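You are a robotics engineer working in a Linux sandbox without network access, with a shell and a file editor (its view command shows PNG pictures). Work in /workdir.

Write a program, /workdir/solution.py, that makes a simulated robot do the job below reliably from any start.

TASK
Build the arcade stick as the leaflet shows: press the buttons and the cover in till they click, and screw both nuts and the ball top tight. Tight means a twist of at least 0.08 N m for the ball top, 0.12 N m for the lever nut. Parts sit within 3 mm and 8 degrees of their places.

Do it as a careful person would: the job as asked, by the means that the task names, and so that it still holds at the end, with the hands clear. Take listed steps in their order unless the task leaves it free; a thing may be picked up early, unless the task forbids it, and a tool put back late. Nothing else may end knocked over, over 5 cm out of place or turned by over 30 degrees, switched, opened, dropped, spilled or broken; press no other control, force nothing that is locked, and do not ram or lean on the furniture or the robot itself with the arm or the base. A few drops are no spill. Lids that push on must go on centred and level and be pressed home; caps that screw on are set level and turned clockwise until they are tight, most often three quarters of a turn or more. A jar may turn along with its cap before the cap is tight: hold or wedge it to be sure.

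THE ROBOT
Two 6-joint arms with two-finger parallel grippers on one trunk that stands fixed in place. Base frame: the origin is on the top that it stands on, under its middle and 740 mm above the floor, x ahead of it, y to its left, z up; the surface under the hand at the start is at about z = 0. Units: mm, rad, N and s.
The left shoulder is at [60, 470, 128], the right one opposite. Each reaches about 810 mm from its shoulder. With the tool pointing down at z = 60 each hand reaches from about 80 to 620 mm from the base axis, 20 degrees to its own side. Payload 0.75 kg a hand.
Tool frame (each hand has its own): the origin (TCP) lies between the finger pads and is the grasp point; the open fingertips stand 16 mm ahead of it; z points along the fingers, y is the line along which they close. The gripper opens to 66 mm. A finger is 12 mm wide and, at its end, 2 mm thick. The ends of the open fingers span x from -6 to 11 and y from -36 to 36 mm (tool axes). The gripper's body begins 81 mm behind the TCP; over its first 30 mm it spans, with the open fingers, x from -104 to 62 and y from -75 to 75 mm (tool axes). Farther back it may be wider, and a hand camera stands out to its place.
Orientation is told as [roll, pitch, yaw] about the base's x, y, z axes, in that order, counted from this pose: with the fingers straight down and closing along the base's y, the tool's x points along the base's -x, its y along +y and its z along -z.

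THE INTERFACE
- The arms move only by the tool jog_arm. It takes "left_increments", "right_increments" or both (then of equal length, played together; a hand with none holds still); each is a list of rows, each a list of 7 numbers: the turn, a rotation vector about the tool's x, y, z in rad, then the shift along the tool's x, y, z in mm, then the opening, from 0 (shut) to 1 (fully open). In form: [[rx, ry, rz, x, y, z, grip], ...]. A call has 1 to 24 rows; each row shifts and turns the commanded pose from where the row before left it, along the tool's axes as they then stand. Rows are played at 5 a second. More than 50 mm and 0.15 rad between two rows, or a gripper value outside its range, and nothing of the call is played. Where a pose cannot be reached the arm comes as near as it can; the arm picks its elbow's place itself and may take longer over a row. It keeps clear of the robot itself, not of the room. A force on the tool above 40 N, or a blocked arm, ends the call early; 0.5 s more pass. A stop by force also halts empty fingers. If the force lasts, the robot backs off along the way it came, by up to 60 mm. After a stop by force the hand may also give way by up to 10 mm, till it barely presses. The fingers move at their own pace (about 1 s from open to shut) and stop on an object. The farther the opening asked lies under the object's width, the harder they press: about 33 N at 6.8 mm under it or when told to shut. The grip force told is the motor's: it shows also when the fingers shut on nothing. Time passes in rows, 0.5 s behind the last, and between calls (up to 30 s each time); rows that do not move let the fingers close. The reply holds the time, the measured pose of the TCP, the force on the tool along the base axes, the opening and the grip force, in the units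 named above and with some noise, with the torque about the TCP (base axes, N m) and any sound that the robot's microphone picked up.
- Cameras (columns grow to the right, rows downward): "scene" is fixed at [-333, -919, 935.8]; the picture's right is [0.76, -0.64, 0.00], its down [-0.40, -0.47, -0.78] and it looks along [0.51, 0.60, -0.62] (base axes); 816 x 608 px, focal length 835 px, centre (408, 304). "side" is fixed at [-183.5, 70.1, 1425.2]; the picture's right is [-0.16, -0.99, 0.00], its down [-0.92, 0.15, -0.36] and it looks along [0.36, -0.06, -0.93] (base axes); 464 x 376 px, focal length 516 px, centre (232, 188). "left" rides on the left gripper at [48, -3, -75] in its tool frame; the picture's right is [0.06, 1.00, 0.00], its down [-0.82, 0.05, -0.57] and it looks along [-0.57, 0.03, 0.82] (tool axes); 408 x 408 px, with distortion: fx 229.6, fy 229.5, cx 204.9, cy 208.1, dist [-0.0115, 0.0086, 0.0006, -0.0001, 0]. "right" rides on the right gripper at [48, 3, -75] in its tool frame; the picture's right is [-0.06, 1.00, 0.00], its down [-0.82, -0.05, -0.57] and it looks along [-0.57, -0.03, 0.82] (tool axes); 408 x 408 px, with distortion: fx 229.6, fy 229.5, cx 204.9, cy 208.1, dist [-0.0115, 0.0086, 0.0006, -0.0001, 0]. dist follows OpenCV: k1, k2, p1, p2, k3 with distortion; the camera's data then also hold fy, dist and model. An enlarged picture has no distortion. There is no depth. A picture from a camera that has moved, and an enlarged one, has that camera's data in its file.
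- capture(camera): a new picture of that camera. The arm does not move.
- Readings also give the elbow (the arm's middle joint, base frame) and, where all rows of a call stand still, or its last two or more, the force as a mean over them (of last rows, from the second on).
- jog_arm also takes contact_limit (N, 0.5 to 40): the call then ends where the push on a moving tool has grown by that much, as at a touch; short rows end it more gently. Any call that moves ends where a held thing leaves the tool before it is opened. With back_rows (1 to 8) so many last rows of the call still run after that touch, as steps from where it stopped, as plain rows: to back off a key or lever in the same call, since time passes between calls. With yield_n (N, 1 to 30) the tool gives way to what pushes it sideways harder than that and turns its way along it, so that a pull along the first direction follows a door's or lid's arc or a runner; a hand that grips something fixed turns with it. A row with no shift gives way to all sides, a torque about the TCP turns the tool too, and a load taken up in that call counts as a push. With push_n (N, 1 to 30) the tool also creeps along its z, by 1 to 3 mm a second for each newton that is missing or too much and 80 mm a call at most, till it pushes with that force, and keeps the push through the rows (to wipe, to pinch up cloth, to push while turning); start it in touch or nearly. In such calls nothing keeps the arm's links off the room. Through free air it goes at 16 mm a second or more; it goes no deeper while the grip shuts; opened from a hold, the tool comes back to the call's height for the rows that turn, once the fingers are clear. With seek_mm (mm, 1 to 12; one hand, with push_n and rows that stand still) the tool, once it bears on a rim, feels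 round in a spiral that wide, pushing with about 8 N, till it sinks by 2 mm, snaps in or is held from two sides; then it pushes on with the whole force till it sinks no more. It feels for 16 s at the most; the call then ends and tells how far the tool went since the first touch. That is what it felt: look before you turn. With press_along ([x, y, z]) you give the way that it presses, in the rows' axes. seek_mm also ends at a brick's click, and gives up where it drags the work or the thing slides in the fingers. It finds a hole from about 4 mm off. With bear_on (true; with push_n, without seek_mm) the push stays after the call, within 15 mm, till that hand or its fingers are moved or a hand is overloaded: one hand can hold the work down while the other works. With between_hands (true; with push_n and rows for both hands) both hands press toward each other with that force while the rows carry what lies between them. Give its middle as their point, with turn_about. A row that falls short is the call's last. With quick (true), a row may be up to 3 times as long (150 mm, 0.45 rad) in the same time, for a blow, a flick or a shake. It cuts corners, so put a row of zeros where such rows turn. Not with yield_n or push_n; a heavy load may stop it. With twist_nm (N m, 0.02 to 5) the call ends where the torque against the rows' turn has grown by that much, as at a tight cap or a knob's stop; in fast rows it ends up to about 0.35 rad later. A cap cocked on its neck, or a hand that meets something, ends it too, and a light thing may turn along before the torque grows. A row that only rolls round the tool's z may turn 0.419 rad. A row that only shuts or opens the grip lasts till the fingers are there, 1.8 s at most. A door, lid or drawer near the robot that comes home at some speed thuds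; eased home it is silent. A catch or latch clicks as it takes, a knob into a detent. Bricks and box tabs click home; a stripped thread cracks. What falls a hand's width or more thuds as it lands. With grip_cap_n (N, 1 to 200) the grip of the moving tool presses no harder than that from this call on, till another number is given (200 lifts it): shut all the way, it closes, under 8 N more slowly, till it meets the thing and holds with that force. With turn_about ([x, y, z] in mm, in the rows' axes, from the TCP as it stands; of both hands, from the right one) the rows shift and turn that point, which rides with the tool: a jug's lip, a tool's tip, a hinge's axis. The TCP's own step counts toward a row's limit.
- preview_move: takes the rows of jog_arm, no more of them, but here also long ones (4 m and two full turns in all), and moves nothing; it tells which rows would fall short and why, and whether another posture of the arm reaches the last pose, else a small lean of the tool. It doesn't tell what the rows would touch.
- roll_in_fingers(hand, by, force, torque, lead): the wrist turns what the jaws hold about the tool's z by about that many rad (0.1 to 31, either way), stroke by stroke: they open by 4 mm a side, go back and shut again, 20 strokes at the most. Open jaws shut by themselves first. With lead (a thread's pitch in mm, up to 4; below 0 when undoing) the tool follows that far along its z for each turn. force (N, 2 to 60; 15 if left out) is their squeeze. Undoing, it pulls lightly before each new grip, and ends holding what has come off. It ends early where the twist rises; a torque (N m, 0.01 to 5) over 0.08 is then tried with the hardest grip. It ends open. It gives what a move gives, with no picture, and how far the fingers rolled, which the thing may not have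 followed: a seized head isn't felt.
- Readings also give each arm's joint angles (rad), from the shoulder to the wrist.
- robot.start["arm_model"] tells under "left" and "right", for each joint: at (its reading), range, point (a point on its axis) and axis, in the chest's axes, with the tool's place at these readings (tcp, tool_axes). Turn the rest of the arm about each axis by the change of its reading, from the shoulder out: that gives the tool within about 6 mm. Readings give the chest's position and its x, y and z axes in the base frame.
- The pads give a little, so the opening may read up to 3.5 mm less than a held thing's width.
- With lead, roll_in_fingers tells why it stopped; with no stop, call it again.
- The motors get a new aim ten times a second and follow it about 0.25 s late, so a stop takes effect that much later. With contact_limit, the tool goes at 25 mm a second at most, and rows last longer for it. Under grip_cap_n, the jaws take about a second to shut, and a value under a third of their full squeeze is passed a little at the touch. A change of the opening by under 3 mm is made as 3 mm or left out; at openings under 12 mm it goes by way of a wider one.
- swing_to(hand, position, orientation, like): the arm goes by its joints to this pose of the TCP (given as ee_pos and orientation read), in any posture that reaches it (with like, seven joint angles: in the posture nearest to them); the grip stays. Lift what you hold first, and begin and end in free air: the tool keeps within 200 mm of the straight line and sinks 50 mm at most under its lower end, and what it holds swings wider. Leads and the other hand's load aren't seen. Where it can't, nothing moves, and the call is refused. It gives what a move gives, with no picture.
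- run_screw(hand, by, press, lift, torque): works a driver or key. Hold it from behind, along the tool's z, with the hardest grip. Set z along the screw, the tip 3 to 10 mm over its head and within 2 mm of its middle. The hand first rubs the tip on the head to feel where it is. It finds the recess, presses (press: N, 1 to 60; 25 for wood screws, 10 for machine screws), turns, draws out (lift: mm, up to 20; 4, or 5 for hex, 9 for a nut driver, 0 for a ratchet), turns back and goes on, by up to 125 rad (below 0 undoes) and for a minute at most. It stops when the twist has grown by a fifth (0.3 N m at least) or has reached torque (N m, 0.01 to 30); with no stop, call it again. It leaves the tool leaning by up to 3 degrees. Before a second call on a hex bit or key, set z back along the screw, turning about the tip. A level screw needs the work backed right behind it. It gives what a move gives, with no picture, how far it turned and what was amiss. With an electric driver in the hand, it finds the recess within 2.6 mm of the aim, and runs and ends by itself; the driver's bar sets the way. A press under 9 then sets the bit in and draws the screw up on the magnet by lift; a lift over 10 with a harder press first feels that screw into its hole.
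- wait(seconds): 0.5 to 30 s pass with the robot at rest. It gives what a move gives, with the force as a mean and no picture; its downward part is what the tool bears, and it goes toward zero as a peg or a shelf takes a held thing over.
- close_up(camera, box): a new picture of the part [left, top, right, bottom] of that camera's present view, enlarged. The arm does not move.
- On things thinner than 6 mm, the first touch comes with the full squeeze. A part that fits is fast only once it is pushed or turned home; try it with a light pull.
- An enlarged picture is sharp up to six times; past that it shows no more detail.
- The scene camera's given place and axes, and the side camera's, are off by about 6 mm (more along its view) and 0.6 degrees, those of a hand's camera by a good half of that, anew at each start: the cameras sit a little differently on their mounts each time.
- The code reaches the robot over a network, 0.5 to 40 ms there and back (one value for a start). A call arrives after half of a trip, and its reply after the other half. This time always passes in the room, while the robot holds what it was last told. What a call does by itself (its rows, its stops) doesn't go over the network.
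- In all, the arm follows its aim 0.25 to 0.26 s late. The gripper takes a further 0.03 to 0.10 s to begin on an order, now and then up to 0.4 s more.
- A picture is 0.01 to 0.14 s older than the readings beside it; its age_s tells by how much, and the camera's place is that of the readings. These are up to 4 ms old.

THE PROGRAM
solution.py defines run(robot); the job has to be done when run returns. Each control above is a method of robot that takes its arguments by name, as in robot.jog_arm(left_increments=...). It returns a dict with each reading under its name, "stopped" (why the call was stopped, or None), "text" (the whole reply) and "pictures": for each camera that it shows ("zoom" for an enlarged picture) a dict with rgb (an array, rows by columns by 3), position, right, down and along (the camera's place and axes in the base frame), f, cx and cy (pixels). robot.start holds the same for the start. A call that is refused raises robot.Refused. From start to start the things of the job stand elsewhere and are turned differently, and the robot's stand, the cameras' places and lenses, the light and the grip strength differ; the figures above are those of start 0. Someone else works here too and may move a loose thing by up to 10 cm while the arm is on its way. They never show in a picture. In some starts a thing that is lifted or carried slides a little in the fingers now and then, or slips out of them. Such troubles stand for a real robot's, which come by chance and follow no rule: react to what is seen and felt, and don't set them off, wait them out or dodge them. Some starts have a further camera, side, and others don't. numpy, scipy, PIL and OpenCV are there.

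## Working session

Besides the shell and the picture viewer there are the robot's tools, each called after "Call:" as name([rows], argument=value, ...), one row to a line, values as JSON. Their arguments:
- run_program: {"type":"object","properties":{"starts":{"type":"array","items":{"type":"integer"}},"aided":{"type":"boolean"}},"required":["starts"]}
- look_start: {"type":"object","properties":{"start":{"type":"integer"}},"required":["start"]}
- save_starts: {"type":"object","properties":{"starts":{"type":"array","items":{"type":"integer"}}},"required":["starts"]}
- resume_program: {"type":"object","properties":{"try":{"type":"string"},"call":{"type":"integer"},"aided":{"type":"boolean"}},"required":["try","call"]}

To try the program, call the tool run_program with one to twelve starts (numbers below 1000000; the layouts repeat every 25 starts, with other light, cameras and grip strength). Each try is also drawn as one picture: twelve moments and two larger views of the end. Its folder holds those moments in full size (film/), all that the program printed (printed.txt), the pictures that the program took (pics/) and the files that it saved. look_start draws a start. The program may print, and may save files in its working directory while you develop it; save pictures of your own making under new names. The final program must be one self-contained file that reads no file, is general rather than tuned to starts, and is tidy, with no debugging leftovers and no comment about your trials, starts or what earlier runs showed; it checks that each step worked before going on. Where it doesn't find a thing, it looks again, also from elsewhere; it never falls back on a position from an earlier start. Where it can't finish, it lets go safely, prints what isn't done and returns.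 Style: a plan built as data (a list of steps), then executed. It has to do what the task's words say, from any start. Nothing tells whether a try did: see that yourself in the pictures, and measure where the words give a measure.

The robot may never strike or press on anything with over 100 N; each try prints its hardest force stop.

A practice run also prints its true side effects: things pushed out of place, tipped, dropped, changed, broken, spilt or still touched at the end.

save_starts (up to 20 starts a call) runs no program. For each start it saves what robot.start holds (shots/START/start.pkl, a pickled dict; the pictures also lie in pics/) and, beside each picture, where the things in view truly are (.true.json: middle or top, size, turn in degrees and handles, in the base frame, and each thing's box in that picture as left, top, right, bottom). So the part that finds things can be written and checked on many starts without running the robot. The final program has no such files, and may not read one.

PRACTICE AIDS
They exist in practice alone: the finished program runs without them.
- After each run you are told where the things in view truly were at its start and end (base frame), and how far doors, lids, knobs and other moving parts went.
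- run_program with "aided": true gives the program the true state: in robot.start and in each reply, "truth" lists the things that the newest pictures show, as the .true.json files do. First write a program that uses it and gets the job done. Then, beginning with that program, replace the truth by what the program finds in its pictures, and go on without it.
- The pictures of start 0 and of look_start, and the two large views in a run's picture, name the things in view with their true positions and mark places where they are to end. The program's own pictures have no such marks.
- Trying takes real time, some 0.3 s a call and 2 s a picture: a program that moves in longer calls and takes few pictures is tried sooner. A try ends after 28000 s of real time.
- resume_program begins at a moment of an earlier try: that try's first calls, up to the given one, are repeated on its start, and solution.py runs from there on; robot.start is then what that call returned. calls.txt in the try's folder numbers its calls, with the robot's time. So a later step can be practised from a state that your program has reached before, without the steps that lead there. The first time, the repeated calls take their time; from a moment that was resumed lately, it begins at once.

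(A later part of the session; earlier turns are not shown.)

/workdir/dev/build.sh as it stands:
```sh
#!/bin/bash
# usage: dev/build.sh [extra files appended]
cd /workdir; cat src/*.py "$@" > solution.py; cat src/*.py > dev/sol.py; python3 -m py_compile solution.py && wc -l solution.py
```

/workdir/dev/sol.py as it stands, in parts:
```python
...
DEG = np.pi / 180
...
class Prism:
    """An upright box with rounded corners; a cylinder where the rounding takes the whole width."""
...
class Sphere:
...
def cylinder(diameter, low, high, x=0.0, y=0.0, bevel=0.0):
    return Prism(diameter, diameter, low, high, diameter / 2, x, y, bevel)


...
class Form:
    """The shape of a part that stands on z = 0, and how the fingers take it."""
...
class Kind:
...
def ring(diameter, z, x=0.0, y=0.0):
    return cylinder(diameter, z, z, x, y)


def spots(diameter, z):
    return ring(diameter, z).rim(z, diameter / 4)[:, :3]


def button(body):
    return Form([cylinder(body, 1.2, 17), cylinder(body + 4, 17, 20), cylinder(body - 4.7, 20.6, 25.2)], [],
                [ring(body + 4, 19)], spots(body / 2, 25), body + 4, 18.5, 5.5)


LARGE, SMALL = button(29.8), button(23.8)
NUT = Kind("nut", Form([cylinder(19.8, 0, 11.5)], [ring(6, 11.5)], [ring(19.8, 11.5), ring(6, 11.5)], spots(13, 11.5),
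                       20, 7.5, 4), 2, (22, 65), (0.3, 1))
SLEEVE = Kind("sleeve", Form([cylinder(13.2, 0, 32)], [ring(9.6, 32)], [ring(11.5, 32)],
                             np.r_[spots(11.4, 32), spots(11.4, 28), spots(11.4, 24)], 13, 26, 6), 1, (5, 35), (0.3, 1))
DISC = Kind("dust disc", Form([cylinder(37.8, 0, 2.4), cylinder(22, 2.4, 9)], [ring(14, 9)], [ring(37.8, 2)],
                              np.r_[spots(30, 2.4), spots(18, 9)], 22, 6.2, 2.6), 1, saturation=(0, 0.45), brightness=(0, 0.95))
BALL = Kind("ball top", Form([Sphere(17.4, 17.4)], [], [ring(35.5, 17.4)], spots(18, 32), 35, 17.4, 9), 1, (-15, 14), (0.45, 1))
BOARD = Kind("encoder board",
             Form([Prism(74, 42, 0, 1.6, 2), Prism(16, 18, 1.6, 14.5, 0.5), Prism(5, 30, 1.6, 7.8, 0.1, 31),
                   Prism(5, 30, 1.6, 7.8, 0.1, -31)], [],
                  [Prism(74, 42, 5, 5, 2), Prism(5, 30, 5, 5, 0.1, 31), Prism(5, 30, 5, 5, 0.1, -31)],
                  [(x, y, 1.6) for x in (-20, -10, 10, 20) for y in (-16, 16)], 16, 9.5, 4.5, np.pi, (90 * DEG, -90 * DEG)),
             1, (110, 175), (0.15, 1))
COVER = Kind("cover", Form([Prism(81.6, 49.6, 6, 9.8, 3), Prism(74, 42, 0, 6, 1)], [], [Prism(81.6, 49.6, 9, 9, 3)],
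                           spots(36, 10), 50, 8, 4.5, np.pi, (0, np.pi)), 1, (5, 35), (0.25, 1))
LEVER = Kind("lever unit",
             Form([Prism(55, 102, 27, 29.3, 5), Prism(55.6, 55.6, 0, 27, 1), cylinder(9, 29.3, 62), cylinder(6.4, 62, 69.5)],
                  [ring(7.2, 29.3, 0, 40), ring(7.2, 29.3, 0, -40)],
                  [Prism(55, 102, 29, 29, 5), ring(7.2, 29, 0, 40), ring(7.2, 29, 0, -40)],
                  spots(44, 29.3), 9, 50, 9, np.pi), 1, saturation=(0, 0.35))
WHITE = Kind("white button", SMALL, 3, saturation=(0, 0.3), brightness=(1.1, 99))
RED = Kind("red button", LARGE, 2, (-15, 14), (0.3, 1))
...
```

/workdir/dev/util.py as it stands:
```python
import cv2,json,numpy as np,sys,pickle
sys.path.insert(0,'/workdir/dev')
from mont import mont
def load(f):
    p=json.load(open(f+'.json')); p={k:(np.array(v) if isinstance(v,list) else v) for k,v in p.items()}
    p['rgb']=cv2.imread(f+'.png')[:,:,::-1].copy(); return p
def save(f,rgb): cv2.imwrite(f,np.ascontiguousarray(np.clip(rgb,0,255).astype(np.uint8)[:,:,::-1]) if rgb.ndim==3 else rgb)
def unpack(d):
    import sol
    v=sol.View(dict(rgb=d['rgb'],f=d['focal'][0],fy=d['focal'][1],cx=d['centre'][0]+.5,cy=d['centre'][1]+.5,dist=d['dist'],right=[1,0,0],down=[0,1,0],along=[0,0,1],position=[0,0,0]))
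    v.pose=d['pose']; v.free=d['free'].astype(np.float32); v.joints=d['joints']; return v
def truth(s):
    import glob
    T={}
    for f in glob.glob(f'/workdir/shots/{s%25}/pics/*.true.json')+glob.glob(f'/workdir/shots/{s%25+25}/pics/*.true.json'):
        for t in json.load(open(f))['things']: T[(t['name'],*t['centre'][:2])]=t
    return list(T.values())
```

View /workdir/v/a.png

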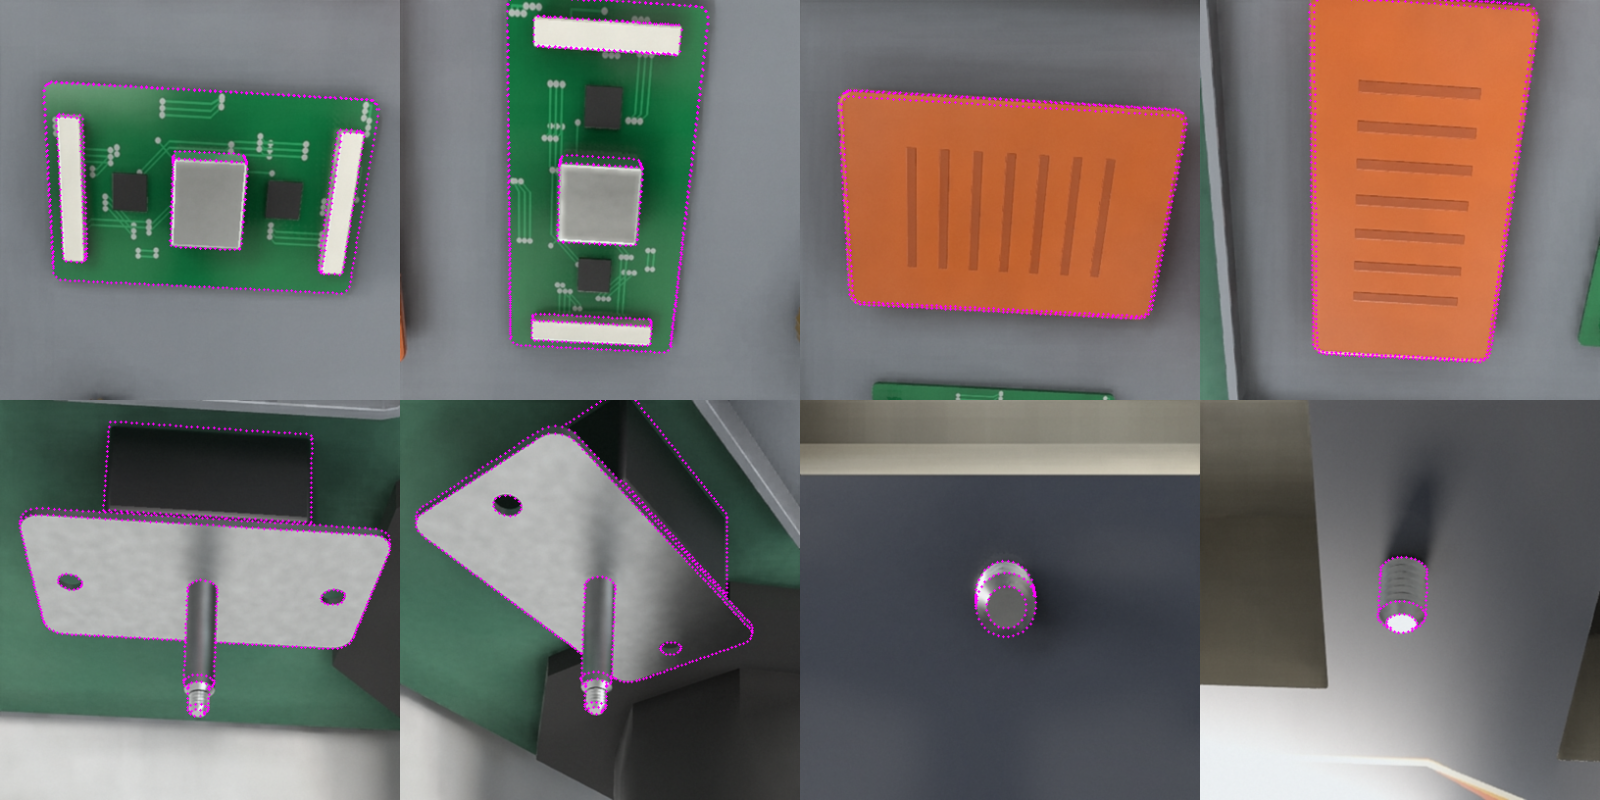

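```bash
cd /workdir && python3 - <<'EOF'
p='src/c_parts.py'; s=open(p).read()
a=s.index("def button(body):"); b=s.index("WHITE = Kind(")
s=s[:a]+'''def button(body):
    return Form([cylinder(body, 1.8, 17), cylinder(body + 4, 17, 21, bevel=1.1), cylinder(body - 4.6, 20, 25.3, bevel=0.75)],
                [ring(body - 3.7, 21)], [ring(body + 4, 19)], spots(body / 2, 25), body + 4, 18.5, 5.5)


LARGE, SMALL = button(29.7), button(23.7)
NUT = Kind("nut", Form([cylinder(15, 0, 3), cylinder(19.95, 3, 12, bevel=0.78)], [ring(6.5, 12)],
                       [ring(19.4, 11.5), ring(6.5, 11.5)], spots(13, 12), 20, 8, 3.5), 2, (22, 65), (0.3, 1))
SLEEVE = Kind("sleeve", Form([cylinder(13.2, 0, 32, bevel=0.63)], [ring(9.6, 32)], [ring(11.5, 32)],
                             np.r_[spots(11.4, 32), spots(11.4, 28), spots(11.4, 24)], 13, 24, 7), 1, (5, 35), (0.3, 1))
DISC = Kind("dust disc", Form([cylinder(37.8, 0, 2.4), cylinder(22, 3.5, 9)], [ring(14, 9)], [ring(37.8, 2)],
                              np.r_[spots(30, 2.4), spots(18, 9)], 22, 6.5, 2.5), 1, saturation=(0, 0.45), brightness=(0, 0.95))
BALL = Kind("ball top", Form([Sphere(17.4, 16.6)], [], [ring(35.5, 16.6)], spots(18, 31), 35, 16.6, 8), 1, (-15, 14), (0.45, 1))
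BOARD = Kind("encoder board",
             Form([Prism(73.9, 41.9, 1.1, 2.7, 2.3), Prism(16.1, 18, 2.7, 14.3, 0.5), Prism(5.1, 30, 2.7, 7.9, 0.1, 31),
                   Prism(5.1, 30, 2.7, 7.9, 0.1, -31)], [],
                  [Prism(74, 42, 5, 5, 2), Prism(5, 30, 5, 5, 0.1, 31), Prism(5, 30, 5, 5, 0.1, -31)],
                  [(x, y, 2.7) for x in (-20, -10, 10, 20) for y in (-16, 16)], 16, 10, 4.5, np.pi, (90 * DEG, -90 * DEG)),
             1, (110, 175), (0.15, 1))
COVER = Kind("cover", Form([Prism(81.5, 49.5, 7, 11, 3.2, bevel=1.05), Prism(74.6, 42, 0, 7, 1)], [],
                           [Prism(81.5, 49.5, 10, 10, 3)], spots(36, 11), 50, 8.5, 4, np.pi, (0, np.pi)), 1, (5, 35), (0.25, 1))
LEVER = Kind("lever unit",
             Form([Prism(54.5, 101.9, 27.3, 29.3, 6), Prism(55.8, 55.8, 0, 27.3, 1), cylinder(9, 29.3, 61.2, bevel=1.4),
                   cylinder(6.1, 61.2, 69.3, bevel=1)], [ring(7.2, 29.3, 0, 40), ring(7.2, 29.3, 0, -40)],
                  [Prism(54.5, 102, 29, 29, 6), ring(7.2, 29, 0, 40), ring(7.2, 29, 0, -40)],
                  spots(44, 29.3), 9, 50, 9, np.pi), 1, saturation=(0, 0.35))
'''+s[b:]
open(p,'w').write(s)
EOF
dev/build.sh; cat dev/h2.py; cat > dev/k1.py <<'EOF'
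# depth bias of the fits in stored close looks
from util import *
from sol import *
import glob
np.set_printoptions(precision=2,suppress=True,linewidth=170)
print(sorted(glob.glob('runs/020_start0/pics/*.png'))[:5])
EOF
ls runs/020_start0 | head -60 | tr '\n' ' '
```

```text
1384 solution.py
from util import *
from sol import *
import time,collections
ims=[]
np.set_printoptions(precision=1,suppress=True,linewidth=190)
for s in sys.argv[1:]:
    D=pickle.load(open(f'runs/010_start{s}/survey.pkl','rb'))
    V=[unpack(d) for d in D['views']]
    r=Room(); r.case=D['case']; t=time.time(); r.map_furniture(V[::3]); t1=time.time()
    for v in V:
        c=v.pose[:2,3]
        r.add(v,detect(v,KINDS,np.r_[np.maximum(c-400,BENCH_AREA[:2]),np.minimum(c+400,BENCH_AREA[2:])]))
    n=collections.Counter(t.kind.name for t in r.loose)
    print(s,round(t1-t,1),round(time.time()-t1),{k.name:n[k.name] for k in KINDS if n[k.name]!=k.count},[(t.kind.name,t.place[:2],round(t.score,2),round(t.sharpness,1)) for t in r.loose if t.merit<.12 or n[t.kind.name]!=t.kind.count],r.walls[0].x-200,r.walls[1].y-200)
    pickle.dump(r,open(f'runs/010_start{s}/room.pkl','wb'))
    xs,ys=np.arange(-60,720,1.5),np.arange(-640,660,1.5)
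    best=np.full((len(ys),len(xs)),1e9); im=np.zeros((len(ys),len(xs),3),np.uint8)
    x,y=np.meshgrid(xs,ys)
    for v in V[::3]:
        px,k=flatten(v,inverse(v.pose)@shift(0,0,12),xs,ys);  d=np.sqrt((x-v.pose[0,3])**2+(y-v.pose[1,3])**2+v.pose[2,3]**2)**2/v.focal[0]+1e9*(1-k)
        m=d<best; im[m]=v.sample(v.rgb,px)[m]; best[m]=d[m]
    for P,so in r.obstacles():
        for o in so:
            if isinstance(o,Prism) and o.wide<500 and o.deep<500:
                for p in carry(P,o.rim(0,5)[:,:3]):
                    i,j=int((p[0]+60)/1.5+.5),int((p[1]+640)/1.5+.5)
                    if 0<=i<len(xs) and 0<=j<len(ys): im[j,i]=(255,0,255)
    ims.append(im.transpose(1,0,2)[::-1,::-1,::-1].copy())
mont(ims[:4],'v/b.png',2)
calls.txt ck_109.pkl ck_117.pkl ck_134.pkl ck_143.pkl ck_161.pkl ck_170.pkl ck_179.pkl ck_96.pkl film film.png o01.png o02.png o03.png o04.png o05.png o06.png o07.png o08.png o09.png o10.png o11.png o12.png o13.png o14.png o15.png o16.png o17.png o18.png o19.png o20.png o21.png o22.png o23.png o24.png o25.png o26.png o27.png o28.png o29.png o30.png o31.png pics printed.txt solution.py trace.txt 
```

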